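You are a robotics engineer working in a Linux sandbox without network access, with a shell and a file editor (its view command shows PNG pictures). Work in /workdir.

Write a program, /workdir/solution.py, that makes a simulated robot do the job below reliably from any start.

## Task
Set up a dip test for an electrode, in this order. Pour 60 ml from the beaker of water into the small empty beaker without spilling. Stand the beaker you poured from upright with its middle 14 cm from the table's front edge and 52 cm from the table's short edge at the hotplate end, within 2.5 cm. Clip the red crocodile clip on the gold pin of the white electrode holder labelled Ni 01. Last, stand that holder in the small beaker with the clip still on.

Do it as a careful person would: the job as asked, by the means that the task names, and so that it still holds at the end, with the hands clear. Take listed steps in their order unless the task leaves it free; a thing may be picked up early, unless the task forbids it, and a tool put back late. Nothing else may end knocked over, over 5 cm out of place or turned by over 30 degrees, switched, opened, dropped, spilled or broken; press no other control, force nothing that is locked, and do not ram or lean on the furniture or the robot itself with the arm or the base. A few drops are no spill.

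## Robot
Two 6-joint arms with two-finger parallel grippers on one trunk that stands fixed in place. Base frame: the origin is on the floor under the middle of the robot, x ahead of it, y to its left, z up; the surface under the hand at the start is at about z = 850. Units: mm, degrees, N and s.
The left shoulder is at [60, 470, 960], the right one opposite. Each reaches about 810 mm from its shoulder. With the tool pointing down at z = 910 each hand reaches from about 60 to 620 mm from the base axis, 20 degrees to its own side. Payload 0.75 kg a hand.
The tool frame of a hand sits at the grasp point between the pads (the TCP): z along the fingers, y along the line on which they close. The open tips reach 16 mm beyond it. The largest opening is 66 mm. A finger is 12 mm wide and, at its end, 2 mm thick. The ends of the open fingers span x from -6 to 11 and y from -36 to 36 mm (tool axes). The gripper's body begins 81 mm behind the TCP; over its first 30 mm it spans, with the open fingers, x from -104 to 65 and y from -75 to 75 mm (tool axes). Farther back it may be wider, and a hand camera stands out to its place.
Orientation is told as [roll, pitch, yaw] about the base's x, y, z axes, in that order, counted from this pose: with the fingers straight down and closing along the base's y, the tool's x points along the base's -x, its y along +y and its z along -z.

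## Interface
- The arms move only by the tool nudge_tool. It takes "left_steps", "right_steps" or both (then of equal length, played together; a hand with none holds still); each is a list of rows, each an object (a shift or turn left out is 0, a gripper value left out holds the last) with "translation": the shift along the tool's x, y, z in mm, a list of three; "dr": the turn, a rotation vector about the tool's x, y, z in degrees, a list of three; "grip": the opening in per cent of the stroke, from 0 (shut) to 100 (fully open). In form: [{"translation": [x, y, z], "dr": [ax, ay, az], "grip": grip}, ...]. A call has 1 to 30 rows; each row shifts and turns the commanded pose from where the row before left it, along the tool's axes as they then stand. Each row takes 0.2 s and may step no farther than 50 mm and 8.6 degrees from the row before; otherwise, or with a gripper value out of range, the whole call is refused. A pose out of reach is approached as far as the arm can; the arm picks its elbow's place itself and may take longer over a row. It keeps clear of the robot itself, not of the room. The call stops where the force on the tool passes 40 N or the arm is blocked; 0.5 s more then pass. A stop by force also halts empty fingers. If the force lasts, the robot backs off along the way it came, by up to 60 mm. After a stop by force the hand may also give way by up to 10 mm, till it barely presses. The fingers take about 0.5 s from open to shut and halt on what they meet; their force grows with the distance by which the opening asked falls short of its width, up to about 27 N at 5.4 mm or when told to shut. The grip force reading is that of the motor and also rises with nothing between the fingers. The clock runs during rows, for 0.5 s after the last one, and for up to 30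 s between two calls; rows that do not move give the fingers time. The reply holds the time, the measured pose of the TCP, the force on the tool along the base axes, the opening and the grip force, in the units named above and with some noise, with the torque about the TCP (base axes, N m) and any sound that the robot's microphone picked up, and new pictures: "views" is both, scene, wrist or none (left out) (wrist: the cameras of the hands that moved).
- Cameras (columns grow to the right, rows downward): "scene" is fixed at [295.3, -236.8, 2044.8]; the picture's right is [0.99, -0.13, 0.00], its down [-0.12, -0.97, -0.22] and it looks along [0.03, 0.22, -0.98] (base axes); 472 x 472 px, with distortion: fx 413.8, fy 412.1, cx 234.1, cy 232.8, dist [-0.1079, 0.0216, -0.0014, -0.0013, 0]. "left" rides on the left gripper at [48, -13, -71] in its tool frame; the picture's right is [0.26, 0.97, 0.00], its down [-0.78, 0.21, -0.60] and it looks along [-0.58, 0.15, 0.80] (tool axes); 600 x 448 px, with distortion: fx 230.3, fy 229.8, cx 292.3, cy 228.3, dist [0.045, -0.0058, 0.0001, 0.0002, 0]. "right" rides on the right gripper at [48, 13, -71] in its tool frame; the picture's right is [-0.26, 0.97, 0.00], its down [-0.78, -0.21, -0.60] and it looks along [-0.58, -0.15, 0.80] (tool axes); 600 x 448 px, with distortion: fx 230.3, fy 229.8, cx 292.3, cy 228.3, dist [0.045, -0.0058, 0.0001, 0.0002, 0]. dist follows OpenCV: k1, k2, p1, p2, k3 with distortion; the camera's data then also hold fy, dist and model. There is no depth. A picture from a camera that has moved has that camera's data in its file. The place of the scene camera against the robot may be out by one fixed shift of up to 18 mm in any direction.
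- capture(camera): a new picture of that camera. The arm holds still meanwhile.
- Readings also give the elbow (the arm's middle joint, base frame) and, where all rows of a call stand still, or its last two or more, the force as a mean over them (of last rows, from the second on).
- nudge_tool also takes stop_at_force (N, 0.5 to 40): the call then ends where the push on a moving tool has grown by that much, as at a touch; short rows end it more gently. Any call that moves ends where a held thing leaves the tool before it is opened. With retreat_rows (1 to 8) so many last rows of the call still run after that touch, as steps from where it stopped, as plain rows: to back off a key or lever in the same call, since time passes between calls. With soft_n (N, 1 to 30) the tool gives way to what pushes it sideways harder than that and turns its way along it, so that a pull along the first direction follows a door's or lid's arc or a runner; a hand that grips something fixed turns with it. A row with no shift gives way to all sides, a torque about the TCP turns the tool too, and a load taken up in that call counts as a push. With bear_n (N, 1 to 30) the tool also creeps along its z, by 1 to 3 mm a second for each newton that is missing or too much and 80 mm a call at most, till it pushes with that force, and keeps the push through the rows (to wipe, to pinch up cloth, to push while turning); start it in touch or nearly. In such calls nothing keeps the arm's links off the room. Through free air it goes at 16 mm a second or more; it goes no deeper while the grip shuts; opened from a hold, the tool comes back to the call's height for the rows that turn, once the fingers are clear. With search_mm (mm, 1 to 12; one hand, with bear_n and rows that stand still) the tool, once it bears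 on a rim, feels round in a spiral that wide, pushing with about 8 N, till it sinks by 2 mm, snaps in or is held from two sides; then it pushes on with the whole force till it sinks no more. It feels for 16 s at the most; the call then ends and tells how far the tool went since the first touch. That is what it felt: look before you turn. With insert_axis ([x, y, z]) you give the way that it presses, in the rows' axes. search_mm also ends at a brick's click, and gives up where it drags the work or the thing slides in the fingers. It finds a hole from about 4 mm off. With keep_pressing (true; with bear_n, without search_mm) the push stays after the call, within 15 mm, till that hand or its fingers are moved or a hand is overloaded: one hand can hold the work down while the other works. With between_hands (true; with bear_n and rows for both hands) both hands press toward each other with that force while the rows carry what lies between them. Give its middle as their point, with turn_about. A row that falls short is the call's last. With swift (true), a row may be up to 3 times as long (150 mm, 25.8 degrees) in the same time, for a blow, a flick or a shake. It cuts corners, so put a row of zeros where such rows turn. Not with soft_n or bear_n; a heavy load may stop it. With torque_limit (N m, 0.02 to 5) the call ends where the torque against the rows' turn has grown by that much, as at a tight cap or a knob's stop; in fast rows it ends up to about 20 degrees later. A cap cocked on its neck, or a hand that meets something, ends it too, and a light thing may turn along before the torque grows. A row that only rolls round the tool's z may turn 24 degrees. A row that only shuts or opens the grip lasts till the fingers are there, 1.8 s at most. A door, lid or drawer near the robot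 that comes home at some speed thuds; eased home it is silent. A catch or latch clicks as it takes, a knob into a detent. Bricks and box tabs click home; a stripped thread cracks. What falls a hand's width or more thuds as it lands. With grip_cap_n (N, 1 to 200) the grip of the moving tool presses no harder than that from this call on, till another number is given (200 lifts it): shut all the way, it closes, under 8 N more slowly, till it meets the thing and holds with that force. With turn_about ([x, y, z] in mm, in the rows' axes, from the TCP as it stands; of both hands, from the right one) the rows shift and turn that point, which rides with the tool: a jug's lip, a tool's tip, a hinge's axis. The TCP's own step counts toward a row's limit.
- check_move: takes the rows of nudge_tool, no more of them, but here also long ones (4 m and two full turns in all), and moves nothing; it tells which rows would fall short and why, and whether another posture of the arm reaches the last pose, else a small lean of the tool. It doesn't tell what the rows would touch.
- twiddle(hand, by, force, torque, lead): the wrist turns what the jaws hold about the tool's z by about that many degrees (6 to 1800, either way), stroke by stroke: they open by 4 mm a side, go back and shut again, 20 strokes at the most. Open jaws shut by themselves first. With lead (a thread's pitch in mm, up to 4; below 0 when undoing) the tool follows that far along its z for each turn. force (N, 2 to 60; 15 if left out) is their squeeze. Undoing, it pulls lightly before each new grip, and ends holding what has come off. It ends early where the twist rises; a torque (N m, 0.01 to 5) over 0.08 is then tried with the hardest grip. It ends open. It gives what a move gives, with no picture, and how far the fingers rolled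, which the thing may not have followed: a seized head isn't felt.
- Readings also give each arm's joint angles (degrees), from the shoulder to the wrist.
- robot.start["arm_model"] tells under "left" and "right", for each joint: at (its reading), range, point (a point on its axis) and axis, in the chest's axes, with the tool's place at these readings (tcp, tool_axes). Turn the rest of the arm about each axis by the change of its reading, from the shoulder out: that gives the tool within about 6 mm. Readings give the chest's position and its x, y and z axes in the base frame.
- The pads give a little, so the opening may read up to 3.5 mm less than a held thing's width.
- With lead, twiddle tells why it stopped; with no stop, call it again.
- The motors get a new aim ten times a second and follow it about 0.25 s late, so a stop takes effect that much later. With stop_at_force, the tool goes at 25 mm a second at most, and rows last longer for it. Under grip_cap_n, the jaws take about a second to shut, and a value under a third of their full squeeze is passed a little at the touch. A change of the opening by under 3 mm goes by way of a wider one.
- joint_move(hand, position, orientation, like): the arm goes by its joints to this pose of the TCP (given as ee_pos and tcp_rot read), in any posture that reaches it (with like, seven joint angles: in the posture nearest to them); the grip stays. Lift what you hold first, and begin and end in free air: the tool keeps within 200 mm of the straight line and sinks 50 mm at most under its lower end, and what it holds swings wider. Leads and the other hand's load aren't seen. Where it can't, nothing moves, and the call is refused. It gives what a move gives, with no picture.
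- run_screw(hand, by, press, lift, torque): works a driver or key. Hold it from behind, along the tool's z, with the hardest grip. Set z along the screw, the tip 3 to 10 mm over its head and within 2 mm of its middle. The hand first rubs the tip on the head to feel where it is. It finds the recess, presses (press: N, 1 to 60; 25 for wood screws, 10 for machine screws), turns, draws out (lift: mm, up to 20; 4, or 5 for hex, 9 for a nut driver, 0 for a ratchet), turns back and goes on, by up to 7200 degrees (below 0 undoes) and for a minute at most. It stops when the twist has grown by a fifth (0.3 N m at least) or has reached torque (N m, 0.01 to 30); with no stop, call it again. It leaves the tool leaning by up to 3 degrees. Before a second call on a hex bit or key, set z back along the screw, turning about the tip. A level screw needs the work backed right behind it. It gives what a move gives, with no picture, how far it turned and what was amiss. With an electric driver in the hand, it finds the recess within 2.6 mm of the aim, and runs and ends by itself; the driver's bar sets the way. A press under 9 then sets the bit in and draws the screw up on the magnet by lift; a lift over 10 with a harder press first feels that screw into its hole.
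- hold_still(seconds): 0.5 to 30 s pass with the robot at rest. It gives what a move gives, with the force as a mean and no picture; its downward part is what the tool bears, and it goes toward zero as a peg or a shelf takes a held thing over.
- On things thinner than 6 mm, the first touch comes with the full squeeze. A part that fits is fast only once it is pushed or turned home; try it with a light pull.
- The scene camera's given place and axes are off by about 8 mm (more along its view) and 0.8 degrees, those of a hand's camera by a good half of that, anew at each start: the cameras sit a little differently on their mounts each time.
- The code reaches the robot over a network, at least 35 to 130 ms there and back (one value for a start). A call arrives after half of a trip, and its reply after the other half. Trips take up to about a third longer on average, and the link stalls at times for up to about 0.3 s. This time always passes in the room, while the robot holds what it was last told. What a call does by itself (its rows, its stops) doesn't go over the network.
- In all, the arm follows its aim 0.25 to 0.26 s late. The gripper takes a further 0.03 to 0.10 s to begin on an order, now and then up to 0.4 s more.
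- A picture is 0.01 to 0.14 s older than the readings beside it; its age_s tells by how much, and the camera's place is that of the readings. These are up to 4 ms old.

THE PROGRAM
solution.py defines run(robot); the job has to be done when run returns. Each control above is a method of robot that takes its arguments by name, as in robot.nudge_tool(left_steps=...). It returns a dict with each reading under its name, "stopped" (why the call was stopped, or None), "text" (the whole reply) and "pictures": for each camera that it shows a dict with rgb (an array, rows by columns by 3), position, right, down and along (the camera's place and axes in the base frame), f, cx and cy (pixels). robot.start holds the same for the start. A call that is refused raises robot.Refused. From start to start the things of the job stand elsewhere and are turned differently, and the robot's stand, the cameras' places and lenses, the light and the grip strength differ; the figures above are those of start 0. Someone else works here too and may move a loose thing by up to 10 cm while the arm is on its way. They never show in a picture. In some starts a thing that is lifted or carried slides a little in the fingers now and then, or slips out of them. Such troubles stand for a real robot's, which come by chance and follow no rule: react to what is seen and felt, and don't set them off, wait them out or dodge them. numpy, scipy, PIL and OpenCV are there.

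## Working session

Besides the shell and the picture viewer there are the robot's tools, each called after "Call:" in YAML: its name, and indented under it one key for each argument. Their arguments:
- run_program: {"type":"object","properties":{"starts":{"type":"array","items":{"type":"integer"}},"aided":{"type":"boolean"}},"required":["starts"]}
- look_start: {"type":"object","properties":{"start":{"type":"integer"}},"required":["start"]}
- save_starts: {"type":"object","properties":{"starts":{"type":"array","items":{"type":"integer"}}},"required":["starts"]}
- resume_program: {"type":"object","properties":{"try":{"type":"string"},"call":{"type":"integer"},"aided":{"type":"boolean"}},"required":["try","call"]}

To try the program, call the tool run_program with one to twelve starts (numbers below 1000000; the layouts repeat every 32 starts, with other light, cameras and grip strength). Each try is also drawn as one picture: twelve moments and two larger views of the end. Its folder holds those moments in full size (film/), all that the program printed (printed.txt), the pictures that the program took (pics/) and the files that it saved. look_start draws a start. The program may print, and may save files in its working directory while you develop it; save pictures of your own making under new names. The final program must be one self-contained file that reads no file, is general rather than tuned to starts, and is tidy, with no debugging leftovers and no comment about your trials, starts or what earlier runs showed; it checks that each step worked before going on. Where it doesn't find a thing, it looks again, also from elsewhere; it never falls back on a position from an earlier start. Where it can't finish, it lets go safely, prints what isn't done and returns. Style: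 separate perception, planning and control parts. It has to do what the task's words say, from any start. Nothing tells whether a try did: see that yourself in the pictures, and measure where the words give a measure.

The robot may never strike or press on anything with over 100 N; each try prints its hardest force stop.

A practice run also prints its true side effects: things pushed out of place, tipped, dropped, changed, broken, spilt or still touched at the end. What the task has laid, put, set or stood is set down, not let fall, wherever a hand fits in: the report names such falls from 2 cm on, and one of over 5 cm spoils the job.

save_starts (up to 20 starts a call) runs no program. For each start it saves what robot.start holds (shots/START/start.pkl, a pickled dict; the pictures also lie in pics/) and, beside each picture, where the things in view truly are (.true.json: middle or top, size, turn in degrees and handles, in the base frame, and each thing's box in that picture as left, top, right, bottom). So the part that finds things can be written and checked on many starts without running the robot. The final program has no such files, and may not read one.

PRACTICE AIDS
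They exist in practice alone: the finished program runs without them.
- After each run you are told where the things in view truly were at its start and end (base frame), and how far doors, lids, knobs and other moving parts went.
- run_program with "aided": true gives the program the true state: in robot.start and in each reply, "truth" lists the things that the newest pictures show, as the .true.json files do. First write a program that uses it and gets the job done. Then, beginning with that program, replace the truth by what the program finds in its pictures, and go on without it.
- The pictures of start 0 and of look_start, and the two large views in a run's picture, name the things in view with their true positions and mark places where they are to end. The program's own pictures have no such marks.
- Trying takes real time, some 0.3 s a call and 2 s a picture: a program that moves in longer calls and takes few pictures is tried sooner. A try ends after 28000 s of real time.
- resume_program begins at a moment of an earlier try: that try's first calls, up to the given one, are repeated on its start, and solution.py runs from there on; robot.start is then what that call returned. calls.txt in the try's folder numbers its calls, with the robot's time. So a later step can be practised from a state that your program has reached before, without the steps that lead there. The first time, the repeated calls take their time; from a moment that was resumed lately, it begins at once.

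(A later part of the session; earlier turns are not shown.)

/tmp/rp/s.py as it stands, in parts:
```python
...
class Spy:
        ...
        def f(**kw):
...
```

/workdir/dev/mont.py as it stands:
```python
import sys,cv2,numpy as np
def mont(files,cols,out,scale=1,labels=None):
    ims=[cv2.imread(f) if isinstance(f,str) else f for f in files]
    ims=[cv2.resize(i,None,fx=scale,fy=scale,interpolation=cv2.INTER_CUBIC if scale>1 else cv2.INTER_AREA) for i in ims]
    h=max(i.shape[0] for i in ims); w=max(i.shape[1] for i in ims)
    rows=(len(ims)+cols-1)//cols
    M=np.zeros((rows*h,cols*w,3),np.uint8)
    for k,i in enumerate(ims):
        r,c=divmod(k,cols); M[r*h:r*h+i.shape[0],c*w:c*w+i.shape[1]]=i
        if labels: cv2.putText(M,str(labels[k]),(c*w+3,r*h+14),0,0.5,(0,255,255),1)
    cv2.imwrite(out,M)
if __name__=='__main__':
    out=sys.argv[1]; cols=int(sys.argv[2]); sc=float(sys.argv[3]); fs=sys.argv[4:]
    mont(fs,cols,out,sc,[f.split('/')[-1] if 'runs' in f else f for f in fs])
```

```bash
cd /workdir && cat parts/60_arm.py; cat parts/55_moves.py
```

```text
# ================================================================== control

class Stopped(Failure):
    """The robot ended a move early."""


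class Hidden(Failure):
    """A hand has no place from which to see something."""


class Arm:
    """One arm: moves its tool along true poses, making up for the joints' play and sag."""

    ROW_TIME = 0.2
    PLAY = np.array([[-0.25, 0.25], [0.2, 2.3], [-0.1, 0.8], [-0.35, 0.35], [-0.35, 0.4], [-0.3, 0.3]])

    def __init__(self, robot, side):
        self.robot, self.side = robot, side
        self.chain = Chain(robot.start, side)
        self.take(robot.start)
        self.first_snapshot = self.q, View(robot.start["pictures"][side])
        self.calibration = Calibration(self.chain, self.reading.inverse() @ self.first_snapshot[1].pose)
        self.play = self.PLAY.copy()
        self.command = self.aim = None
        self.load = self.held = self.widths = None
        self.heard = ""

    # ---- readings

    def order(self, control, **arguments):
        """Call one of the robot's controls and take in its readings."""
        try:
            self.take(control(**arguments))
        except self.robot.Refused as refusal:
            raise Failure(f"the robot refused an order for its {self.side} arm ({refusal})") from refusal

    def take(self, reply):
        self.reply = reply
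        self.reading = Pose(np.array(reply[self.side + "_ee_pos"]), from_rpy(reply[self.side + "_tcp_rot"]))
        self.q = self.joints_behind(self.reading)
        self.opening = reply[self.side + "_grip_width"]

    def joints_behind(self, reading):
        """The joint readings, refined by the finer reading of the tool's pose."""
        told = np.array(self.reply[self.side + "_joint angles"])[self.chain.used]
        tool, points, axes = self.chain.links(told)
        jac = np.vstack([np.radians(np.cross(axes, tool.pos - points)).T, 2 * axes.T, np.eye(6)])
        miss = np.concatenate([reading.pos - tool.pos, 2 * rotation_vector(reading.rot @ tool.rot.T), np.zeros(6)])
        return told + np.linalg.lstsq(jac, miss, rcond=None)[0]

    @property
    def pose(self):
        return self.calibration.tool(self.q)

    def outside(self, opening=None):
        """Points on the hand and on what it carries, in the tool frame."""
        hand = hand_points(self.opening if opening is None else opening)
        return hand if self.load is None else np.vstack([hand, self.held.apply(self.load.surface())])

    def snapshot(self):
        """The joint readings and a picture of the hand's camera."""
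        return self.q, View(self.robot.capture(camera=self.side)["pictures"][self.side])

    def calibrate(self, snapshots):
        """Calibrate from pictures of the table taken with open fingers. Returns those that could be placed."""
        nominal = self.calibration.nominal_mount
        shift = camera_shift_on_mount([view for _, view in snapshots], nominal)
        sightings, views = [], []
        for q, view in snapshots:
            view.pose = view.pose.shifted(self.chain.forward(q).rot @ shift)
            view.free = clear_of_fingers(view, nominal.shifted(shift), STROKE)
            camera, view.holes = pose_over_lattice(view)
            if camera is not None:
                sightings.append((q, camera))
                views.append(view)
        if len(views) < 3:
            raise Failure(f"the {self.side} camera doesn't show the table's holes")
        for view, camera in zip(views, self.calibration.begin(shift, sightings)):
            view.pose = camera
        return views

    def look(self):
        """A picture of the hand's camera, placed truly in the table frame; it also corrects the tool's pose."""
        _, view = self.snapshot()
        view.pose = self.pose @ self.calibration.mount()
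        view.free = clear_of_fingers(view, self.calibration.mount(), self.opening)
        camera, view.holes = pose_over_lattice(view)
        if camera is not None:
            view.pose = camera
            self.calibration.add(self.q, camera, lasting=self.load is None)
        return view

    # ---- motion

    def jump(self, aim):
        """Command a posture near the present one by its joints."""
        like = np.zeros(7)
        like[self.chain.used] = aim
        command = self.chain.forward(aim)
        self.order(self.robot.joint_move, hand=self.side, position=command.pos.tolist(),
                   orientation=to_rpy(command.rot).tolist(), like=like.tolist())
        self.command, self.aim = command, aim

    def take_command(self):
        """Command the posture that the arm has, so that later rows start from a known pose."""
        self.jump(self.q - self.play.mean(1))

    def aims_for(self, postures):
        """Joint aims that drag the joints through these postures, and which way each joint last went."""
        held, aim, pushed = self.q, self.aim, np.zeros(6)
        aims = []
        for q in postures:
            way = np.sign(q - held) * (abs(q - held) > [0.03, 0.04, 0.05, 0.12, 0.12, 0.2])
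            aim = np.where(way > 0, q - self.play[:, 0], np.where(way < 0, q - self.play[:, 1], aim))
            held, pushed = np.where(way != 0, q, held), np.where(way != 0, way, pushed)
            aims.append(aim)
        return aims, pushed

    def learn_play(self, pushed):
        """Move the ends of each joint's dead band toward the lag that it now shows."""
        lag = self.q - self.aim
        if abs(lag - self.play.mean(1)).max() > 4:
            return
        for joint, (low, high) in enumerate(self.play):
            if lag[joint] < low - 0.3 or lag[joint] > high + 0.3:
                self.play[joint] += 0.6 * (lag[joint] - np.clip(lag[joint], low, high))
            if pushed[joint]:
                end = 0 if pushed[joint] > 0 else 1
                self.play[joint, end] += 0.5 * (lag[joint] - self.play[joint, end])
        self.play.sort(axis=1)

    def send(self, commands, grip=None):
        """Play these commanded poses, one a row."""
        rows = []
        for command in commands:
            distance, angle = self.command.gap(command)
            count = max(1, math.ceil(distance / 48), math.ceil(angle / 8.4))
            start = self.command
            for index in range(count):
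                step = start.toward(command, (index + 1) / count)
                change = self.command.inverse() @ step
                rows.append({"translation": change.pos.tolist(), "dr": rotation_vector(change.rot).tolist()})
                self.command = step
        if grip is not None:
            rows[0]["grip"] = float(np.clip(100 * grip / STROKE, 0, 100))
        for first in range(0, len(rows), 30):
            self.order(self.robot.nudge_tool, **{self.side + "_steps": rows[first:first + 30]})
            self.heard += str(self.reply.get("heard") or "")
            reason = self.reply["stopped"] or ("out of reach" in self.reply["text"] and "short of its aim")
            if reason:
                if "now the measured one" in reason:
                    self.command, self.aim = self.reading, self.q
                else:
                    self.take_command()
                raise Stopped(f"the {self.side} arm was {reason}")

    def follow(self, postures):
        """Take the arm through these postures, one a row. Poses don't settle a straight wrist's joints, so there it jumps."""
        aims, pushed = self.aims_for(postures)
        for straight, steps in groupby(zip([self.aim, *aims], aims), lambda step: step[0][4] * step[1][4] < STRAIGHT_WRIST ** 2):
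            stretch = [aim for _, aim in steps]
            if straight:
                for aim in reversed(stretch[::-4]):
                    self.jump(aim)
            else:
                self.send([self.chain.forward(aim) for aim in stretch])
                self.aim = nearest(self.chain.inverse(self.command), self.q)
        self.learn_play(pushed)

    def trace(self, poses):
        """Take the tool through these true poses, one a row."""
        postures = [self.q]
        for pose in poses:
            postures.append(nearest(self.calibration.postures(pose), postures[-1]))
            if postures[-1] is None:
                raise Failure(f"the {self.side} arm can't reach {pose.pos.round()}")
        self.follow(postures[1:])

    def paced(self, durations):
        """For each row, the leg of the way and how far along it, starting and ending gently."""
        times = np.cumsum([0, *np.maximum(durations, 1e-3)])
        count = math.ceil(1.3 * times[-1] / self.ROW_TIME)
        shares = np.arange(1, count + 1) / count
        places = np.interp((shares - 0.3 * np.sin(2 * np.pi * shares) / (2 * np.pi)) * times[-1], times, np.arange(len(times)))
        legs = np.minimum(places.astype(int), len(durations) - 1)
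        return zip(legs, places - legs)

    def move(self, *poses, speed=120.0, turn_speed=30.0):
        """Go in straight lines through these poses."""
        stops = [self.pose, *poses]
        durations = [max(distance / speed, angle / turn_speed) for distance, angle in map(Pose.gap, stops, stops[1:])]
        self.trace([stops[leg].toward(stops[leg + 1], share) for leg, share in self.paced(durations)])

    def swing(self, postures, speed=220.0, turn_speed=40.0):
        """Go by the joints through these postures."""
        stops = [self.q, *postures]
        durations = []
        for start, end in zip(stops, stops[1:]):
            poses = [self.chain.forward(q) for q in np.linspace(start, end, 6)]
            distance, angle = 5 * np.max(list(map(Pose.gap, poses, poses[1:])), axis=0)
            durations.append(max(distance / speed, angle / turn_speed, abs(end - start).max() / 60))
        self.follow([stops[leg] + share * (stops[leg + 1] - stops[leg]) for leg, share in self.paced(durations)])

    def settle(self, pose, within=1.0, angle=1.0, tries=6):
        """Correct the tool's pose until it is this near."""
        for _ in range(tries):
            distance, turn = self.pose.gap(pose)
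            if distance < within and turn < angle:
                break
            self.trace([pose])

    def touch_down(self, depth):
        """Go straight down in short steps until the tool no longer follows, by this depth at most; then ease off."""
        start, play = self.pose, self.play.copy()
        for down in np.arange(4.0, depth, 4.0):
            before = self.pose.pos[2]
            self.trace([start.shifted(-down * UP)])
            self.play = play.copy()
            if before - self.pose.pos[2] < 1.0 and self.pose.pos[2] - start.pos[2] + down > 5.5:
                break
        self.aim = self.q - self.play.mean(1)
        self.send([self.chain.forward(self.aim)])

    def wait(self, seconds):
        self.order(self.robot.hold_still, seconds=seconds)

    def grip(self, opening):
        self.send([self.command], grip=opening)

    def grasp(self, kind, pose, widths):
        """Shut the fingers on a thing at this pose and check by their opening that they have it."""
        opening = self.opening
        self.grip(0)
        self.grip(0)
        if not widths[0] < self.opening < widths[1]:
            self.release(opening)
            raise Failure(f"the {self.side} hand missed the {kind.name}")
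        self.load, self.held, self.widths = kind, self.pose.inverse() @ pose, widths

    def holds(self):
        return self.load is not None and self.widths[0] < self.opening < self.widths[1]

    def release(self, *openings):
        self.load = self.held = None
        for opening in openings:
            self.grip(opening)
        self.grip(openings[-1])


def cheapest(options):
    """The options that can be had, cheapest first; each begins with its cost."""
    return sorted((option for option in options if option[0] < math.inf), key=lambda option: option[0])


def touching(space, gap=6.0):
    """The space for work at the table's top."""
    return replace(space, floor=-6.0, gap=gap)


# ---- handling the beaker of water

CARRY_HEIGHT = 20.0
OUTFLOW_HEIGHT = 82.0
BEAKER_HOLDS = ((38.0, 60.0), (45.0, 67.0))


def beaker_holds(asides):
    """Poses of the beaker in the hand: held low from the side, with its spout this far aside."""
    return [Pose(height * UP, tool_rotation(-aside, lean)).inverse() for height, lean in BEAKER_HOLDS for aside in asides]


def hand_at(held, foot, spout):
    """The tool's pose that has the held beaker upright at this place."""
    return Pose(foot, rotation(spout * UP)) @ held.inverse()


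def side_approach(grasp):
    """Poses that take the open hand from above down behind a beaker and around it."""
    behind = grasp.shifted(-55 * heading(azimuth_of(grasp.rot[:, 2])))
    return [behind.shifted(100 * UP), behind, grasp]


def hand_and_beaker(held):
    return np.vstack([hand_points(2 * WATER_BEAKER.radius), held.apply(WATER_BEAKER.surface())])


def with_beaker(space, held):
    """The space of a hand that carries the beaker."""
    others = [beaker for beaker in space.beakers if beaker.kind is not WATER_BEAKER]
    return replace(space, hand=hand_and_beaker(held), beakers=others, floor=12.0, gap=4.0)


def beaker_pickups(space, start, water, held):
    """Free routes to the approach of a hold, each with the postures from there until the beaker is lifted."""
    grasp = water.pose @ held.inverse()
    approach = side_approach(grasp)
    beside = replace(with_beaker(space, held), hand=hand_points(STROKE), gap=7.0)
    for route in space.ways_to(start, approach[0]):
        postures = beside.line([*approach, grasp.shifted(CARRY_HEIGHT * UP)], route[-1])
        if postures:
            yield route, postures


def upright_way(space, q, held, foot, spout):
    """Postures that carry the beaker upright and low to a place, straight or by a detour, or None."""
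    start, end = space.calibration.tool(q), hand_at(held, foot, spout)
    start = start.shifted(max(0.0, end.pos[2] - start.pos[2]) * UP)
    halfway = start.toward(end, 0.5)
    aside = heading(azimuth_of(end.pos - start.pos) + 90)
    ways = (space.line([start, halfway.shifted(detour * aside), end], q) for detour in (0, 35, -35, 70, -70))
    return next(filter(None, ways), None)


def staying_at(tilts):
    """How much water can stay in the big beaker at these tilts."""
    bore = WATER_BEAKER.bore
    across = np.linspace(-bore, bore, 101)
    depths = OUTFLOW_HEIGHT - WATER_BEAKER.FLOOR - np.multiply.outer(np.tan(np.radians(tilts)), bore - across)
    return np.maximum(depths, 0) @ (2 * np.sqrt(bore ** 2 - across ** 2)) * (across[1] - across[0]) / 1000


def tilt_leaving(ml):
    """The tilt at which this much water stays in the big beaker."""
    tilts = np.arange(0.0, 85.0, 0.5)
    return float(np.interp(-ml, -staying_at(tilts), tilts))


def gush_tilts(ml, dose):
    """The tilt at which this much water begins to flow, and that at which a gush gives the dose before the rest has drained."""
    undrained = 3.5 + dose / 6.5
    return tilt_leaving(ml), tilt_leaving(ml - dose - undrained)
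< truncated lines 334-349 >
...   def outside(self):
        return hand_and_beaker(self.held)

    @property
    def ready_tilt(self):
        return self.first_flow - 8

    def pose(self, tilt, short=SHORT_AT_START):
        ahead = heading(self.direction)
        rot = rotation(tilt * np.cross(UP, ahead)) @ rotation(self.direction * UP)
        back = np.interp(tilt, [0, self.first_flow - 5], [54, short])
        lip = at_height(self.small.foot - back * ahead, self.small.kind.height)
        tool = Pose(lip - rot @ WATER_BEAKER.lip, rot) @ self.held.inverse()
        out, over = self.small.out_and_over(tool.apply(self.outside))
        over_rim = (self.GAP - over - 3 * np.maximum(out - self.GAP, 0)).max()
        over_table = CARRY_HEIGHT - self.small.kind.height - over.min()
        return tool.shifted(max(over_rim, over_table) * UP)

    def poses(self, start, end):
        return [self.pose(tilt) for tilt in np.linspace(start, end, 2 + int(abs(end - start) / 3))]

    def gush(self, top):
        """Poses, one a row, that tilt the beaker briskly this far and back: a trickle would run down its wall.

        The lip comes forward as the stream weakens and curls back."""
        forth = [self.pose(tilt) for tilt in np.arange(top, self.ready_tilt, -5.5)[::-1]]
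        hold = [self.pose(top, short) for short in np.linspace(self.SHORT_AT_START, self.SHORT_AT_END, 5)[1:]]
        back = [self.pose(tilt, self.SHORT_AT_END).shifted(min(5.0, 2.5 * row) * UP)
                for row, tilt in enumerate(np.arange(top - 7, self.ready_tilt - 2, -7.0), 1)]
        return forth + hold + back

    def fall(self, tilt):
        """How far above the small beaker's rim the lip is."""
        return (self.pose(tilt) @ self.held).apply(WATER_BEAKER.lip)[2] - TABLE_Z - self.small.kind.height


def pour_options(space, held, small, tilts):
    """The pours that a hold allows between two tilts, with their costs."""
    for direction in range(-180, 180, 15):
        pour = Pour(small, direction, tilts[0], held)
        cost = space.strain(pour.pose(tilts[1] + 2))
        if cost < math.inf:
            yield cost + space.strain(pour.pose(0), pour.pose(tilts[0])) + sum(map(pour.fall, tilts)) / 8, pour


def pour_way(space, q, pour, last_tilt):
    """Postures that carry the lifted beaker to a pour's start, and those of the pour itself, or None."""
    space = with_beaker(space, pour.held)
    carry = upright_way(replace(space, gap=8.0), q, pour.held, (pour.pose(0) @ pour.held).pos, pour.direction)
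    tipping = carry and replace(space, gap=2.0).line(pour.poses(0, last_tilt + 2), carry[-1])
    return (carry, tipping) if tipping else None


def plan_pour(space, start, water, small, tilts, can_watch):
    """The best way to pick the beaker up and pour in the other hand's sight: the route, the pour and its postures, or None."""
    options, pickups = [], {}
    for index, held in enumerate(beaker_holds(range(-60, 61, 15))):
        cost = space.strain(*side_approach(water.pose @ held.inverse()))
        if cost < math.inf:
            pickups[index] = list(beaker_pickups(space, start, water, held))
        if pickups.get(index):
            options += [(cost / 2 + more + abs(wrap(pour.direction - water.spout)) / 90, index, pour)
                        for more, pour in pour_options(space, held, small, tilts)]
    for _, index, pour in cheapest(options)[:40]:
        for route, taking in pickups[index]:
            way = pour_way(space, taking[-1], pour, tilts[1])
            postures = way and taking + way[0] + way[1]
            if way and can_watch(postures):
                return route, pour, postures
    return None


def plan_pour_from_hand(space, q, planned, small, tilts):
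    """The planned pour, or the best one if that no longer fits, and the postures that lead to its start; or None."""
    spout = azimuth_of((space.calibration.tool(q) @ planned.held).rot[:, 0])
    options = [(0.0, planned)] if small is planned.small else []
    options += [(cost + abs(wrap(pour.direction - spout)) / 90, pour)
                for cost, pour in pour_options(space, planned.held, small, tilts)]
    for _, pour in cheapest(options):
        way = pour_way(space, q, pour, tilts[1])
        if way:
            return pour, way[0]
    return None


def standing_way(space, q, held, place, spout):
    """Postures that carry the beaker over a place where the hand can then let it go, or None."""
    carrying = replace(with_beaker(space, held), gap=8.0)
    way = upright_way(carrying, q, held, at_height(place, CARRY_HEIGHT), spout)
    leaving = side_approach(hand_at(held, place, spout))[::-1]
    return way if way and replace(carrying, hand=hand_points(STROKE)).line(leaving, way[-1]) else None


def plan_standing(space, q, held, places, spouts):
    """A way to stand the held beaker at the first place that has room: its postures, the place and the spout."""
    spout_now = azimuth_of((space.calibration.tool(q) @ held).rot[:, 0])
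    for place in places:
        options = [(space.strain(*side_approach(hand_at(held, place, spout))) + abs(wrap(spout - spout_now)) / 90, spout)
                   for spout in spouts]
        for _, spout in cheapest(options):
            way = standing_way(space, q, held, place, spout)
            if way:
                return way, place, spout
    return None


def plan_move(space, start, water, places, spouts):
    """A way to pick the beaker up and stand it anew: the route to it, the hold, the place and the spout, or None."""
    holds = beaker_holds(range(-180, 180, 15))
    for _, held in cheapest((space.strain(*side_approach(water.pose @ held.inverse())), held) for held in holds):
        for route, taking in beaker_pickups(space, start, water, held):
            standing = plan_standing(space, taking[-1], held, places, spouts)
            if standing:
                return route, held, *standing[1:]
    return None


def plan_turn(space, start, water, small, goal, tilts, can_watch):
    """A move of the beaker after which a pour can be planned; failing that, one that brings that nearer."""
    best = azimuth_of(goal - space.calibration.chain.shoulder) - 30
    moves = []
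    near_goal = max((goal + 55 * heading(angle) for angle in (30, 90)), key=lambda place: norm(place - small.foot))
    for place in (water.foot, near_goal):
        for spout in best + np.array([0, -45, 45, -75, 75, -105, 105, -135]):
            move = plan_move(space, start, water, [place], [spout])
            turned = replace(water, foot=place, spout=spout)
            if move and plan_pour(replace(space, beakers=[turned, small]), start, turned, small, tilts, can_watch):
                return move
            moves += [move] if move else []
    return min(moves, key=lambda move: abs(wrap(move[3] - best)), default=None)


def places_around(goal, small, reaches=(8, 16)):
    """The goal and the places near it, first those that leave the small beaker room."""
    places = [goal] + [goal + reach * heading(angle) for reach in reaches for angle in range(0, 360, 60)]
    return sorted(places, key=lambda place: norm(place - goal) + 2 * max(0.0, 85 - norm(place - small.foot)))


# ---- handling the clip and the holder

CLIP_OPENING, HOLDER_OPENING = 38.0, 32.0
PIN_GAP = 14.0
HOVER = 100.0
HOLDER_HOME = (400.0, -150.0)


def top_grasp(pose, along, lean, turn=0.0, aside=0.0, roll=0.0):
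    """The tool over a place along a lying thing, with its fingertips just clear of the table."""
    rot = rotation(roll * pose.rot[:, 0]) @ tool_rotation(azimuth_of(pose.rot[:, 0]) + turn, lean)
    tips = block((-1.5, 9.5), (-HOLDER_OPENING / 2, HOLDER_OPENING / 2), (16,)) @ rot.T
    grasp = Pose(pose.apply([along, 0, 0]) - rot @ [4, 0, 11] + aside, rot)
    return grasp.shifted((TABLE_Z + 1.3 - grasp.pos[2] - tips[:, 2].min()) * UP)


def clip_grasp(clip, lean):
    """The clip's body and lever between the fingers, its jaws in the camera's view."""
    return top_grasp(clip, -31.0, lean, aside=-5.5 * clip.rot[:, 1] * [1, 1, 0])


def holder_grasp(holder, lean):
    """The holder's cap between the fingers, with the hand leaning back over the pin."""
    return top_grasp(holder, 0.0, -lean, turn=180.0)


def top_pickups(space, start, grasp, opening):
    """Free routes to a place above a grasp, each with the posture at the grasp."""
    hover = grasp.shifted(HOVER * UP)
    for route in space.ways_to(start, hover):
        way = replace(touching(space), hand=hand_points(opening)).line([hover, grasp], route[-1])
        if way:
            yield route, way[-1]


def without_roll(held):
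    """A held thing's pose in the hand, turned about its length so that its y axis goes with the hand's."""
    along = held.rot[:, 0]
    up = unit(np.cross(along, [0, -np.sign(along[0]), 0]))
    return Pose(held.pos, np.column_stack([along, np.cross(up, along), up]))


def before_pin(holder, held, distance):
    """The tool's pose that has the held clip in line with the pin, its jaws' tip this far from the pin's."""
    return Pose(holder.apply([PIN_TIP - distance, 0, 0]), holder.rot) @ without_roll(held).inverse()


def low_way(space, q, end, height=22.0):
    """Postures that lift the tool a little, take it over a pose and lower it there, or None."""
    start = space.calibration.tool(q)
    top = max(start.pos[2], end.pos[2] + height) - TABLE_Z
    return space.line([start, replace(start, pos=at_height(start.pos, top)), replace(end, pos=at_height(end.pos, top)), end], q)


def plan_clipping(space, start, clip, holder):
    """A route to the clip from which the hand can take it to the pin and push it on, and the hand's lean, or None."""
    low = replace(touching(space), hand=hand_points(CLIP_OPENING - 8))
    options = [(space.strain(clip_grasp(clip, lean).shifted(HOVER * UP)) + abs(lean - 10) / 20, lean) for lean in (10, 20, 30, 0)]
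    for _, lean in cheapest(options):
        held = clip_grasp(clip, lean).inverse() @ clip
        ready, pushed = before_pin(holder, held, PIN_GAP), before_pin(holder, held, PIN_TIP - CLIPPED - 4)
        for route, q in top_pickups(space, start, clip_grasp(clip, lean), CLIP_OPENING):
            way = low_way(low, q, ready)
            if way and low.line([ready, pushed, pushed.shifted(HOVER * UP)], way[-1]):
                return route, lean
    return None


def holder_upright(held, tip, azimuth, tilt):
    """The tool's pose, leaning toward the azimuth, that has the held holder's tip here and its top tilted back."""
    rise = math.degrees(math.atan2(held.rot[2, 0], held.rot[0, 0]))
    rot = tool_rotation(azimuth, 90 - rise + tilt)
    return Pose(tip - rot @ held.apply([PLATE_TIP, 0, 0]), rot)


def dip_poses(held, small, azimuth, tilt):
    """The tool with the holder's tip over the small beaker, with it on the bottom, and drawn back afterward."""
    over = holder_upright(held, at_height(small.foot, small.kind.height + 16), azimuth, tilt)
    down = holder_upright(held, at_height(small.foot + 4 * heading(azimuth), 4.0), azimuth, tilt)
    away = down.shifted(-75 * down.rot[:, 2])
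    return over, down, away


def with_holder(space, held):
    """The space of a hand that carries the holder with the clip on it."""
    load = np.vstack([HOLDER.surface(), CLIP.surface() + [CLIPPED, 0, 0]])
    return replace(space, hand=np.vstack([hand_points(15), held.apply(load)]), floor=20.0, gap=10.0)


def plan_dip(space, q, held, small):
    """A way from the lifted holder to the small beaker: the route to its rim, the hand's azimuth and the tilt, or None."""
    options = [(space.strain(*dip_poses(held, small, azimuth, tilt)) + abs(azimuth - 85) / 40 + abs(tilt - 16) / 6, azimuth, tilt)
               for azimuth in range(10, 161, 15) for tilt in (16, 8, 0)]
    beside = replace(touching(space, 4.0), hand=hand_points(HOLDER_OPENING))
    for _, azimuth, tilt in cheapest(options):
        poses = dip_poses(held, small, azimuth, tilt)
        for route in with_holder(space, held).ways_to(q, poses[0]):
            if beside.line(poses, route[-1]):
                return route, azimuth, tilt
    return None


def plan_holder(space, start, holder, small):
    """A route to the holder from which the hand can stand it in the small beaker, or None.

    With it come the hand's lean, its azimuth at the beaker and the postures that the arm will pass."""
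    for lean in (33, 24, 15):
        grasp = holder_grasp(holder, lean)
        held = grasp.inverse() @ holder
        for route, low in top_pickups(space, start, grasp, HOLDER_OPENING):
            dip = plan_dip(space, route[-1], held, small)
            if dip:
                stops = [low, route[-1], *dip[0]]
                stops += [nearest(space.calibration.postures(pose), stops[-1]) for pose in dip_poses(held, small, *dip[1:])]
                return route, lean, dip[1], [q for a, b in zip(stops, stops[1:]) for q in np.linspace(a, b, 4)]
    return None


def laying_pose(space, q, held, grasp):
    """Where to lay the lifted holder down: as near to its grasp as there is room."""
    space, start = touching(with_holder(space, held), 3.0), space.calibration.tool(q)
    places = [grasp.shifted(distance * heading(angle)) for distance in (0, 40, 80) for angle in (-90, -135, 180, 0)]
    return next((down for down in places if space.line([start, down.shifted(HOVER * UP), down], q)), grasp)


def plan_room(space, start, holder, clip, small, suits):
    """A way to draw and turn the lying holder to a place that suits: the route, the grasp and its end, or None."""
    middle = holder.apply([30, 0, 0])
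    away, askew = azimuth_of(middle - small.foot), azimuth_of(holder.rot[:, 0])
    grasps = [top_grasp(holder, along, lean, turn, roll=roll) for roll in (0, 12, -12, 21, -21)
              for along in (30, 0, 60) for lean in (0, 15, -15, 30, -30) for turn in (0, 180)]
    pickups = [(grasp, *pickup) for grasp in grasps if space.strain(grasp.shifted(HOVER * UP)) < math.inf
               for pickup in top_pickups(space, start, grasp, HOLDER_OPENING)]
    shifts = [distance * heading(away + angle) for distance in (30, 50, 70, 100) for angle in (0, -40, 40, -80, 80)]
    shifts += [share * (at_height(HOLDER_HOME, middle[2] - TABLE_Z) - middle) for share in (0.3, 0.6, 1.0)]
    turns = (0.0,) if abs(askew) < 25 else (-askew, -askew / 2, 0.0)
    for moved in [holder.turned(turn * UP, middle).shifted(shift) for shift in shifts for turn in turns]:
        swept = np.vstack([pose.apply(HOLDER.surface()) for pose in sampled([holder, moved], angle=10.0)[1:]])
        if clip is not None and cKDTree(swept).query(clip.apply(CLIP.surface()))[0].min() < 12:
            continue
        if min(beaker.distance(swept) for beaker in space.beakers) < 0 or not suits(moved):
            continue
        for grasp, route, q in pickups:
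            end = moved @ holder.inverse() @ grasp
            if replace(touching(space), hand=hand_points(HOLDER_OPENING)).line([grasp, end, end.shifted(HOVER * UP)], q):
                return route, grasp, end
    return None
```

```bash
cd /workdir && ls; ls -d */050* 2>/dev/null | head -20; cat dev/rel.py; cat dev/rows.py; cat dev/relm.py; cat build.sh
```

```text
__pycache__
build.sh
dev
old
parts
pics
runs
shots
solution.py
start0
view
runs/050_start235
runs/050_start236
runs/050_start237
runs/050_start238
runs/050_start239
runs/050_start240
runs/050_start241
runs/050_start242
runs/050_start243
runs/050_start244
runs/050_start245
runs/050_start246
"""writes a release experiment to solution.py: rel.py 'grip or [x,y,z] steps'"""
import sys
open('/workdir/solution.py','w').write('''import numpy as np
def run(robot):
    for step in %s:
        if step=='look':
            r=robot.capture(camera='left'); robot.capture(camera='right')
            print([(t['centre'],t['tilt']) for n in ('red crocodile clip','electrode holder','small beaker') for t in r['truth'] if t['name']==n and t['centre'][0]<650])
        elif np.ndim(step)==0: robot.nudge_tool(right_steps=[{'grip':min(100,step/0.66)}])
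        elif len(step)==5:
            n=int(np.ceil(np.linalg.norm(step[:3])/6)); robot.nudge_tool(right_steps=[{'translation':(np.array(step[:3])/n).tolist(),'grip':min(100,g/0.66)} for g in np.linspace(step[3],step[4],n+1)[1:]])
        else:
            n=int(np.ceil(np.linalg.norm(step)/5)); robot.nudge_tool(right_steps=[{'translation':(np.array(step)/n).tolist()}]*n)
'''%sys.argv[1])
"""offline: replay a run up to a call, cache the state, and write a tiny solution.py which sends a gush variant"""
import sys,os,copy; sys.path.insert(0,'/workdir/dev')
from util import *
os.chdir('/tmp')
load_parts(globals(),'[0-9]')
exec(open('/workdir/dev/dev_common.py').read())
class Done(BaseException): pass
class Fake:
    class Refused(Exception): pass
def state(name,call):
    global REPLAY
    f='/tmp/st_%s_%d.pkl'%(name,call)
    if not os.path.exists(f):
        REPLAY=(name,call); rb=Spy(Fake); W=[]
        init=WaterWork.__init__
        WaterWork.__init__=lambda s,b:(init(s,b),W.append(s))[0]
        g=Pour.gush
        def stop(s,top):
            if rb.n<call: return g(s,top)
            a=W[0].arm; a.robot=None; a.reply=None; a.first_snapshot=None; pickle.dump((a,s,top,rb.n),open(f,'wb')); raise Done
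        Pour.gush=stop
        try: run(rb)
        except Done: pass
        Pour.gush=g; WaterWork.__init__=init
    return pickle.load(open(f,'rb'))
def rows_for(arm,poses):
    out=[]
    class Rb:
        Refused=Fake.Refused
        def nudge_tool(s,left_steps): out.extend(left_steps); raise Done
    arm=copy.deepcopy(arm); arm.robot=Rb()
    try: arm.trace(poses)
    except Done: pass
    return out
def write(rows,wait=0,pre=()):
    open('/workdir/solution.py','w').write('import time\ndef run(robot):\n    time.sleep(%r)\n    for rows in %r: robot.nudge_tool(left_steps=rows)\n    robot.capture(camera="right")\n'%(wait,[*pre,rows]))
def variant(p,top,n=4,dshort=0,dz=0,step=5.5):
    off=dz*UP-dshort*heading(p.direction)
    forth=[p.pose(t) for t in np.arange(top,p.ready_tilt,-step)[::-1]]
    hold=[p.pose(top,s) for s in np.linspace(p.SHORT_AT_START,p.SHORT_AT_END,n+1)[1:]]
    back=[p.pose(t,p.SHORT_AT_END).shifted(min(5.0,2.5*row)*UP) for row,t in enumerate(np.arange(top-7,p.ready_tilt-2,-7.0),1)]
    return [x.shifted(off) for x in forth+hold+back]
if __name__=='__main__':
    arm,p,top,n=state(sys.argv[1],int(sys.argv[2])); wait=0
    poses=eval(sys.argv[3]); r=rows_for(arm,poses); write(r,float(sys.argv[4])); print(n,top,p.ready_tilt,len(poses),len(r))
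import sys,glob; sys.path.insert(0,'/workdir/dev')
from mont import mont; import cv2
d=glob.glob('/workdir/runs/%s*'%sys.argv[1])[0]; n=int(sys.argv[2]); k=int(sys.argv[3]) if len(sys.argv)>3 else n
def crop(f):
    im=cv2.imread(f)
    im=im[90:330,150:390] if 'left' in f else im[60:448,106:494]
    return cv2.resize(cv2.convertScaleAbs(im,alpha=1.9),(380,380),interpolation=cv2.INTER_CUBIC)
F=sorted(glob.glob(d+'/pics/*left.png'))[-n:][:k]+sorted(glob.glob(d+'/pics/*right.png'))[-n:][:k]
mont([crop(f) for f in F],k,'/workdir/view/a.png',1,[f.split('/')[-1][:-4] for f in F])
#!/bin/bash
cd /workdir
if [ "$1" = final ]; then cat parts/*.py > solution.py; else cat parts/*.py dev/dev_common.py dev/log.py $@ > solution.py; fi
python -m py_compile solution.py && wc -l solution.py
```

```bash
cd /workdir && ls runs/050_start241; sed -n 225,245p runs/050_start241/calls.txt | cut -c1-900; cat dev/dev_common.py | head -80
```

```text
calls.txt
film
film.png
pics
printed.txt
solution.py
225 372.0 s joint_move
226 372.9 s joint_move
227 379.6 s nudge_tool
228 379.6 s capture
229 379.8 s capture
230 381.5 s nudge_tool
231 385.3 s nudge_tool
232 386.1 s nudge_tool
233 388.1 s nudge_tool
234 389.4 s nudge_tool
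235 390.4 s nudge_tool
236 391.2 s nudge_tool
237 395.2 s nudge_tool
238 398.4 s nudge_tool
239 399.6 s nudge_tool
240 400.6 s nudge_tool
241 403.0 s nudge_tool
242 403.1 s capture
243 403.4 s capture
244 408.7 s nudge_tool
245 410.0 s nudge_tool
import pickle
np.set_printoptions(precision=1,suppress=True,linewidth=170)
SH=np.array([12.5,-12.5,0])
def pack(d):
    d=dict(d); d['pictures']={k:dict(p,rgb=cv2.imencode('.png',p['rgb'])[1]) for k,p in (d.get('pictures') or {}).items()}; return d
def unpack(d):
    d=dict(d); d['pictures']={k:dict(p,rgb=cv2.imdecode(p['rgb'],1)) for k,p in d['pictures'].items()}; return d
REC=[]
REPLAY=None
class Spy:
    """dev: remembers the newest truth, records and replays"""
    def __init__(s,robot):
        s.r=robot; s.Refused=robot.Refused; s.truth={}; s.n=0; s.old=[]
        if REPLAY: s.old=pickle.load(open(f'/workdir/runs/{REPLAY[0]}/rec.pkl','rb'))[:REPLAY[1]+1]
        s.start=unpack(s.old[0][1]) if s.old else robot.start
        REC.append(('start',pack(s.start))); s.note(s.start)
    def note(s,d):
        for t in d.get('truth') or []:
            if t['name']=='electrode holder' and t['centre'][0]>700: continue
            s.truth[t['name']]=t
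    def __getattr__(s,k):
        def f(**kw):
            s.n+=1
            if s.n<len(s.old):
                assert s.old[s.n][0]==k,(s.n,k,s.old[s.n][0]); d=unpack(s.old[s.n][1])
                if s.n==len(s.old)-1: print('------ live from here')
            else: d=getattr(s.r,k)(**kw)
            REC.append((k,pack(d))); s.note(d)
            if d.get('stopped') or 'heard' in d.get('text',''): print('  !!',s.n,d.get('stopped'),d.get('heard'),[l for l in d['text'].split('\n') if 'heard' in l])
            return d
        return f
    def at(s,name): return np.array(s.truth[name]['centre'])+SH
VIEWS=[]
def keep(v,tag,**k):
    ok,b=cv2.imencode('.png',v.rgb)
    VIEWS.append(dict(tag=tag,png=b,pos=v.pose.pos,rot=v.pose.rot,focal=v.focal,centre=v.centre,dist=v.dist,free=np.packbits(v.free),tool=(v.tool.pos,v.tool.rot) if hasattr(v,'tool') else None,anchored=getattr(v,'anchored',None),**k)); return v
def dumpviews(): pickle.dump(VIEWS,open('views.pkl','wb')); pickle.dump(REC,open('rec.pkl','wb'))
```

```bash
cd /workdir && for d in runs/05[1-7]*; do echo == $d; tail -n +1 $d/solution.py | sed -n 3p | cut -c1-200; cat $d/printed.txt | cut -c1-400 | tail -8; head -3 $d/calls.txt | tail -1; tail -1 $d/calls.txt; done; ls runs/*/rec.pkl | tail -40
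```

```text
== runs/051_start241
    print({k: s[k] for k in s if k.startswith('right') and 'joint' not in k}, s.get('heard'), s.get('stopped'))
{'right_ee_pos': [425.5, -52.7, 942.7], 'right_tcp_rot': [-6.8, -68.9, 98.3], 'right_wrist_force': [-2.5, -1.6, 5.7], 'right_moment': [-0.22, -0.19, -0.29], 'right_grip_width': 13.4, 'right_grasp_force': 21.7, 'right_elbow': [225.9, -365.9, 1195.0]} None None
left {'name': 'small beaker', 'centre': [443.0, -34.0, 886.0], 'yaw': 17.0, 'tilt': 0, 'foot_top_z': [850.0, 921.0]}
left {'name': 'red crocodile clip', 'centre': [433.0, -64.0, 982.0], 'yaw': 178.0, 'tilt': 16, 'foot_top_z': [956.0, 1009.0]}
left {'name': 'electrode holder', 'centre': [441.0, -44.0, 912.0], 'yaw': 164.0, 'tilt': 16, 'foot_top_z': [852.0, 971.0]}
right {'name': 'small beaker', 'centre': [443.0, -34.0, 886.0], 'yaw': 17.0, 'tilt': 0, 'foot_top_z': [850.0, 921.0]}
right {'name': 'red crocodile clip', 'centre': [433.0, -64.0, 982.0], 'yaw': 178.0, 'tilt': 16, 'foot_top_z': [956.0, 1009.0]}
right {'name': 'electrode holder', 'centre': [441.0, -44.0, 912.0], 'yaw': 164.0, 'tilt': 16, 'foot_top_z': [852.0, 971.0]}
3 3.6 s nudge_tool
235 388.3 s capture
== runs/052_start241
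    print({k: s[k] for k in s if k.startswith('right') and 'joint' not in k}, s.get('heard'), s.get('stopped'))
{'right_ee_pos': [421.7, -123.7, 966.6], 'right_tcp_rot': [-6.3, -68.7, 97.9], 'right_wrist_force': [14.1, 8.3, -5.5], 'right_moment': [-0.1, -0.1, -0.4], 'right_grip_width': 32.4, 'right_grasp_force': 0.1, 'right_elbow': [206.9, -405.9, 1221.0]} None None
left {'name': 'small beaker', 'centre': [443.0, -37.0, 886.0], 'yaw': 18.0, 'tilt': 0, 'foot_top_z': [850.0, 921.0]}
left {'name': 'red crocodile clip', 'centre': [448.0, -123.0, 985.0], 'yaw': 172.0, 'tilt': 48, 'foot_top_z': [961.0, 1010.0]}
left {'name': 'electrode holder', 'centre': [446.0, -69.0, 935.0], 'yaw': 160.0, 'tilt': 48, 'foot_top_z': [887.0, 982.0]}
right {'name': 'small beaker', 'centre': [443.0, -37.0, 886.0], 'yaw': 18.0, 'tilt': 0, 'foot_top_z': [850.0, 921.0]}
right {'name': 'red crocodile clip', 'centre': [448.0, -123.0, 985.0], 'yaw': 173.0, 'tilt': 48, 'foot_top_z': [961.0, 1010.0]}
right {'name': 'electrode holder', 'centre': [446.0, -69.0, 935.0], 'yaw': 161.0, 'tilt': 48, 'foot_top_z': [887.0, 982.0]}
3 3.6 s nudge_tool
239 395.4 s capture
== runs/053_start241
    for step in [22,32,32,'look',[0,0,-20],'look',[0,0,-20],'look',[0,0,-35],'look',[0,0,-30],'look']:
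  File "<frozen runpy>", line 203, in _run_module_as_main
  File "<frozen runpy>", line 88, in _run_code
  File "solution.py", line 6, in run
    print([(t['centre'],t['tilt']) for n in ('red crocodile clip','electrode holder','small beaker') for t in r['truth'] if t['name']==n and t['centre'][0]<650],r['right_ee_pos'],r['right_grip_width'])
                                                                                                                                                                 ~^^^^^^^^^^^^^^^^
KeyError: 'right_ee_pos'
3 3.6 s nudge_tool
238 391.1 s capture
== runs/054_start241
    for step in [22,32,32,'look',[0,0,-20],'look',[0,0,-20],'look',[0,0,-35],'look']:
[([446.0, -82.0, 971.0], 30), ([445.0, -45.0, 907.0], 30), ([443.0, -35.0, 886.0], 0)]
[([444.0, -82.0, 971.0], 30), ([444.0, -46.0, 907.0], 30), ([443.0, -35.0, 886.0], 0)]
[([444.0, -82.0, 971.0], 30), ([444.0, -46.0, 907.0], 30), ([443.0, -35.0, 886.0], 0)]
[([444.0, -82.0, 971.0], 30), ([444.0, -46.0, 907.0], 30), ([443.0, -35.0, 886.0], 0)]
3 3.6 s nudge_tool
247 396.4 s capture
== runs/055_start241
    for step in [22,32,48,66,66,'look',[0,0,-20],'look',[0,0,-20],'look',[0,0,-35],'look']:
[([464.0, -73.0, 972.0], 30), ([450.0, -43.0, 906.0], 30), ([443.0, -35.0, 886.0], 0)]
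[([464.0, -73.0, 972.0], 30), ([450.0, -43.0, 906.0], 30), ([443.0, -35.0, 886.0], 0)]
[([464.0, -73.0, 972.0], 30), ([450.0, -43.0, 906.0], 30), ([443.0, -35.0, 886.0], 0)]
[([464.0, -73.0, 972.0], 30), ([450.0, -43.0, 906.0], 30), ([443.0, -35.0, 886.0], 0)]
3 3.6 s nudge_tool
249 398.3 s capture
== runs/056_start241
    for step in [22,32,32,[3,9,-75],'look']:
[([442.0, -83.0, 971.0], 30), ([443.0, -46.0, 907.0], 30), ([443.0, -35.0, 886.0], 0)]
3 3.6 s nudge_tool
239 394.8 s capture
== runs/057_start241
    for step in [22,32,32,[3,9,-75,32,66],'look']:
[([446.0, -82.0, 971.0], 30), ([445.0, -45.0, 907.0], 30), ([443.0, -35.0, 886.0], 0)]
3 3.6 s nudge_tool
239 394.2 s capture
runs/034_start189/rec.pkl
runs/034_start190/rec.pkl
runs/036_start208/rec.pkl
runs/036_start212/rec.pkl
runs/036_start213/rec.pkl
runs/036_start214/rec.pkl
runs/036_start215/rec.pkl
runs/036_start216/rec.pkl
runs/036_start217/rec.pkl
runs/036_start218/rec.pkl
runs/036_start219/rec.pkl
runs/036_start220/rec.pkl
runs/036_start221/rec.pkl
runs/036_start222/rec.pkl
runs/037_start222/rec.pkl
runs/038_start222/rec.pkl
runs/039_start189/rec.pkl
runs/040_start189/rec.pkl
runs/041_start189/rec.pkl
runs/042_start189/rec.pkl
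runs/047_start223/rec.pkl
runs/047_start224/rec.pkl
runs/047_start226/rec.pkl
runs/047_start227/rec.pkl
runs/047_start228/rec.pkl
runs/047_start229/rec.pkl
runs/047_start232/rec.pkl
runs/047_start233/rec.pkl
runs/048_start225/rec.pkl
runs/048_start228/rec.pkl
runs/048_start229/rec.pkl
runs/048_start230/rec.pkl
runs/048_start231/rec.pkl
runs/048_start233/rec.pkl
runs/049_start223/rec.pkl
runs/049_start224/rec.pkl
runs/049_start226/rec.pkl
runs/049_start227/rec.pkl
runs/049_start230/rec.pkl
runs/049_start233/rec.pkl
```

```bash
cd /workdir && cat parts/70_bench.py | sed -n 1,260p
```

```text
# ---- looking

class Bench:
    """Both arms, and what they have seen of the table."""

    SWEEPS = {"left": [(360, 520, 220, 75, 10), (340, 330, 230, -85, 8), (480, 330, 220, -100, 8),
                       (400, 60, 210, -20, 10), (350, 190, 230, 0, 5)],
              "right": [(340, -250, 230, 85, 8), (480, -200, 210, 100, 10), (400, -60, 210, 20, 10), (380, -190, 220, 0, 5)]}
    OVER_BEAKERS, OVER_HOLDER = 94.0, 140.0
    RESTS = {"left": (300, 400, 220, -20, 10), "right": (300, -400, 220, 20, 10)}

    def __init__(self, robot):
        self.left, self.right = Arm(robot, "left"), Arm(robot, "right")
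        self.front = self.side = None
        self.things = {}
        self.floor = self.OVER_BEAKERS

    def other(self, arm):
        return self.right if arm is self.left else self.left

    def space(self, arm, opening=None, other_postures=None):
        """The room for an arm's moves above all that stands on the table, with the other arm as it is or as it will be."""
        other = self.other(arm)
        points = [arm_points(other.calibration, q, other.outside()) for q in other_postures or [other.q]]
        beakers = [thing for thing in self.things.values() if isinstance(thing, Beaker)]
        back = math.inf if self.front is None else self.front + BARE_DEPTH
        return Space(arm.calibration, arm.outside(opening), cKDTree(np.vstack(points)), beakers, back, self.floor)

    def go_to(self, arm, x, y, height, azimuth, lean):
        """Swing an arm to a pose high above the table, if there is a way."""
        postures = arm.calibration.postures(Pose(at_height((x, y), height), tool_rotation(azimuth, lean)))
        goal, space = nearest(postures, np.array([0, 0, 90, 0, 90, 0])), self.space(arm)
        route = goal is not None and space.margin(goal) >= 0 and space.route(arm.q, goal)
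        if route:
            arm.swing(route)
        return bool(route)

    def rest(self, arm):
        if not self.go_to(arm, *self.RESTS[arm.side]):
            raise Failure(f"the {arm.side} arm has no way back to its side")

    def rest_both(self):
        self.rest(self.right)
        self.rest(self.left)

    def sweep(self, arm, take_picture):
        return [take_picture() for stop in self.SWEEPS[arm.side] if self.go_to(arm, *stop)]

    def survey(self):
        """Calibrate both hands, and find the table's edges and all the things."""
        for arm in (self.left, self.right):
            arm.take_command()
        views = {}
        for arm in (self.left, self.right):
            self.rest(self.other(arm))
            views[arm] = arm.calibrate([arm.first_snapshot, *self.sweep(arm, arm.snapshot)])
        self.rest(self.right)
        self.find_edges(views[self.left])
        mismatch = self.left.calibration.base_shift - self.right.calibration.base_shift
        self.shift_right_hand(views[self.right], whole_steps(mismatch))
        for arm, kind in ((self.left, WATER_BEAKER), (self.left, SMALL_BEAKER), (self.right, HOLDER), (self.right, CLIP)):
            self.things[kind] = self.search(kind, views[arm])[0]
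        self.match_hands(views[self.left], views[self.right])

    def find_edges(self, views):
        for _ in range(3):
            front, side = table_edge(views, -heading(0)), table_edge(views, heading(90))
            if front is not None and side is not None:
                self.front, self.side = -front, side
                return
            x, y = np.random.default_rng(len(views)).uniform(-30, 30, 2)
            stops = [(340 + x, 520 + y, 170, 60, 15), (300 + x, 250 + y, 170, -60, 0)]
            views = views + [self.left.look() for stop in stops if self.go_to(self.left, *stop)]
        raise Failure("the table's edges can't be made out")

    def shift_right_hand(self, views, step):
        self.right.calibration.shift_table(step)
        for view in views:
            view.pose = view.pose.shifted(step)

    def match_hands(self, left_views, right_views):
        """Each hand knows the lattice only up to whole steps: take the step at which they see the same things."""
        small, holder = self.things[SMALL_BEAKER], self.things[HOLDER]

        def agreement(step):
            return (replace(small, foot=small.foot - step).refitted(right_views, 2.0).score
                    + replace(holder, pose=holder.pose.shifted(step)).refitted(left_views, 2.0).score - norm(step) / 1000)

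        step = max(block(*[(0, -HOLE_PITCH, HOLE_PITCH)] * 2, (0,)), key=agreement)
        self.shift_right_hand(right_views, step)
        for kind in (HOLDER, CLIP):
            self.things[kind].pose = self.things[kind].pose.shifted(step)

    def search(self, kind, views, centre=None):
        """Where the pictures may show a thing, around a place or anywhere, the likeliest first."""
        half = 0.46 * BARE_DEPTH
        squares = [([self.front + half, y], half) for y in (-half, half)] if centre is None else [(centre, 130.0)]
        taken = [thing.top for thing in self.things.values() if isinstance(thing, Beaker) and thing.kind is not kind]
        found = [thing for square in squares for thing in kind.candidates(views, *square)]
        return sorted(found, key=lambda thing: any(norm(thing.top - top) < 45 for top in taken) - thing.score)

    def look_from(self, arm, route):
        if route is None:
            raise Hidden(f"the {arm.side} hand has no free place from which to look")
        arm.swing(route)
        return arm.look()

    def look_at(self, arm, target, distances, slant=0.0, side=None):
        return self.look_from(arm, self.space(arm).viewpoint(arm.q, target, distances, slant, side))

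    def guesses(self, arm, kind):
        """Where a thing may be: where it was, then near there, then anywhere on the table."""
        last, views = self.things[kind], []
        yield last
        with suppress(Hidden):
            for slant, side in ((0, None), (25, 180)):
                views.append(self.look_at(arm, at_height(last.top, 0), (300, 250), slant, side))
            yield from self.search(kind, views, last.top)[:2]
        views += self.sweep(arm, arm.look) or [arm.look()]
        yield from self.search(kind, views)[:3]

    def locate(self, arm, kind):
        """Find a thing and measure its place from close above."""
        for guess in self.guesses(arm, kind):
            with suppress(Hidden):
                view = self.look_at(arm, guess.top, (145, 180, 220))
                thing = guess.refitted([view], 6.0)
                if thing.score > kind.CLEAR_FIT:
                    self.things[kind] = self.examine(arm, thing, view) if isinstance(thing, Beaker) else thing
                    return self.things[kind]
        raise Failure(f"the {kind.name} is nowhere to be seen")

    def examine(self, arm, beaker, from_above):
        """Look at a beaker from its sides too, for its spout and its water."""
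        views = [from_above]
        near_side = azimuth_of(arm.chain.shoulder - beaker.foot)
        for turn in (-45, 45, 0, 90):
            views.append(self.look_at(arm, beaker.top - 20 * UP, (180, 220), 40.0, near_side + turn))
            beaker, lead = with_spout(views, beaker)
            if len(views) > 2 and lead > 0.03:
                break
        beaker = replace(beaker, ml=water_in(views[1:], beaker), score=score_at(views, beaker.kind, beaker.pose))
        if not beaker.refitted(views[-1:], 1.0).score > 0.15:
            raise Failure(f"the {beaker.kind.name} didn't stay in its place")
        return beaker

    def way_to_watch(self, arm, other_postures=None, side=90.0):
        """A route to where an idle hand sees the small beaker and is out of the other arm's way, or None."""
        space = replace(self.space(arm, other_postures=other_postures), apart=42.0)
        target = self.things[SMALL_BEAKER].top
        if arm is self.right:
            return space.viewpoint(arm.q, target, (180, 220, 260), 45.0, -side)
        return replace(space, sight=0.75).viewpoint(arm.q, target + 20 * UP, (210, 250, 300, 350), 50.0, side)

    def watch(self, arm, other_postures=None, side=90.0):
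        return self.look_from(arm, self.way_to_watch(arm, other_postures, side))

    def small_stays(self, view):
        """Whether a watching hand's picture shows the small beaker where it was. If it shows it elsewhere, that is noted."""
        small = self.things[SMALL_BEAKER]
        seen = small.refitted([view], 5.0)
        if seen.score > 0.125 and norm(seen.foot - small.foot) < 3.5:
            return True
        seen = self.search(SMALL_BEAKER, [view], small.top)[0]
        if seen.score > SMALL_BEAKER.CLEAR_FIT:
            self.things[SMALL_BEAKER] = replace(small, foot=seen.foot)
        return False

    def check_small(self, view):
        if not self.small_stays(view):
            raise Failure("the small beaker isn't where it was")

    def watched_small(self, arm):
        """The small beaker, found anew if the watching hand no longer sees it in its place."""
        if not self.small_stays(arm.look()):
            if self.other(arm).load is None:
                self.rest(self.other(arm))
            self.locate(arm, SMALL_BEAKER)
            self.watch(arm)
        return self.things[SMALL_BEAKER]

    def withdraw(self, arm):
        """Draw an empty hand back along its fingers and raise it above all that stands on the table."""
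        def lowest():
            return arm.pose.apply(arm.outside())[:, 2].min() - TABLE_Z

        if lowest() < self.floor:
            back = -arm.pose.rot[:, 2] if arm.pose.rot[2, 2] > -0.7 else UP
            arm.move(arm.pose.shifted(65 * back), speed=35)
        while lowest() < self.floor:
            higher = nearest(arm.calibration.postures(arm.pose.shifted((self.floor + 6 - lowest()) * UP)), arm.q)
            arm.swing([arm.q - [0, 4, 0, 0, 0, 0] if higher is None else higher], speed=90)
```

```bash
cd /workdir && ls runs/052_start241/pics | tail -4; ls runs/054_start241/pics | tail -8; ls runs/051_start241/pics | tail -3; python - <<'E'
import sys,glob; sys.path.insert(0,'/workdir/dev')
from mont import mont; import cv2
F=[sorted(glob.glob('runs/051_start241/pics/*left.png'))[-1],sorted(glob.glob('runs/054_start241/pics/*left.png'))[-4],sorted(glob.glob('runs/052_start241/pics/*left.png'))[-1],
sorted(glob.glob('runs/051_start241/pics/*right.png'))[-1],sorted(glob.glob('runs/054_start241/pics/*right.png'))[-4],sorted(glob.glob('runs/052_start241/pics/*right.png'))[-1]]
def crop(f):
    im=cv2.imread(f)
    im=im[90:330,150:390] if 'left' in f else im[60:448,106:494]
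    return cv2.resize(cv2.convertScaleAbs(im,alpha=1.9),(560,560),interpolation=cv2.INTER_CUBIC)
mont([crop(f) for f in F],3,'/workdir/view/a.png',1,[f[5:8]+f.split('/')[-1][:-4] for f in F])
E
```

```text
274_left.json
274_left.png
275_right.json
275_right.png
279_left.json
279_left.png
280_right.json
280_right.png
282_left.json
282_left.png
283_right.json
283_right.png
269_left.png
270_right.json
270_right.png
```

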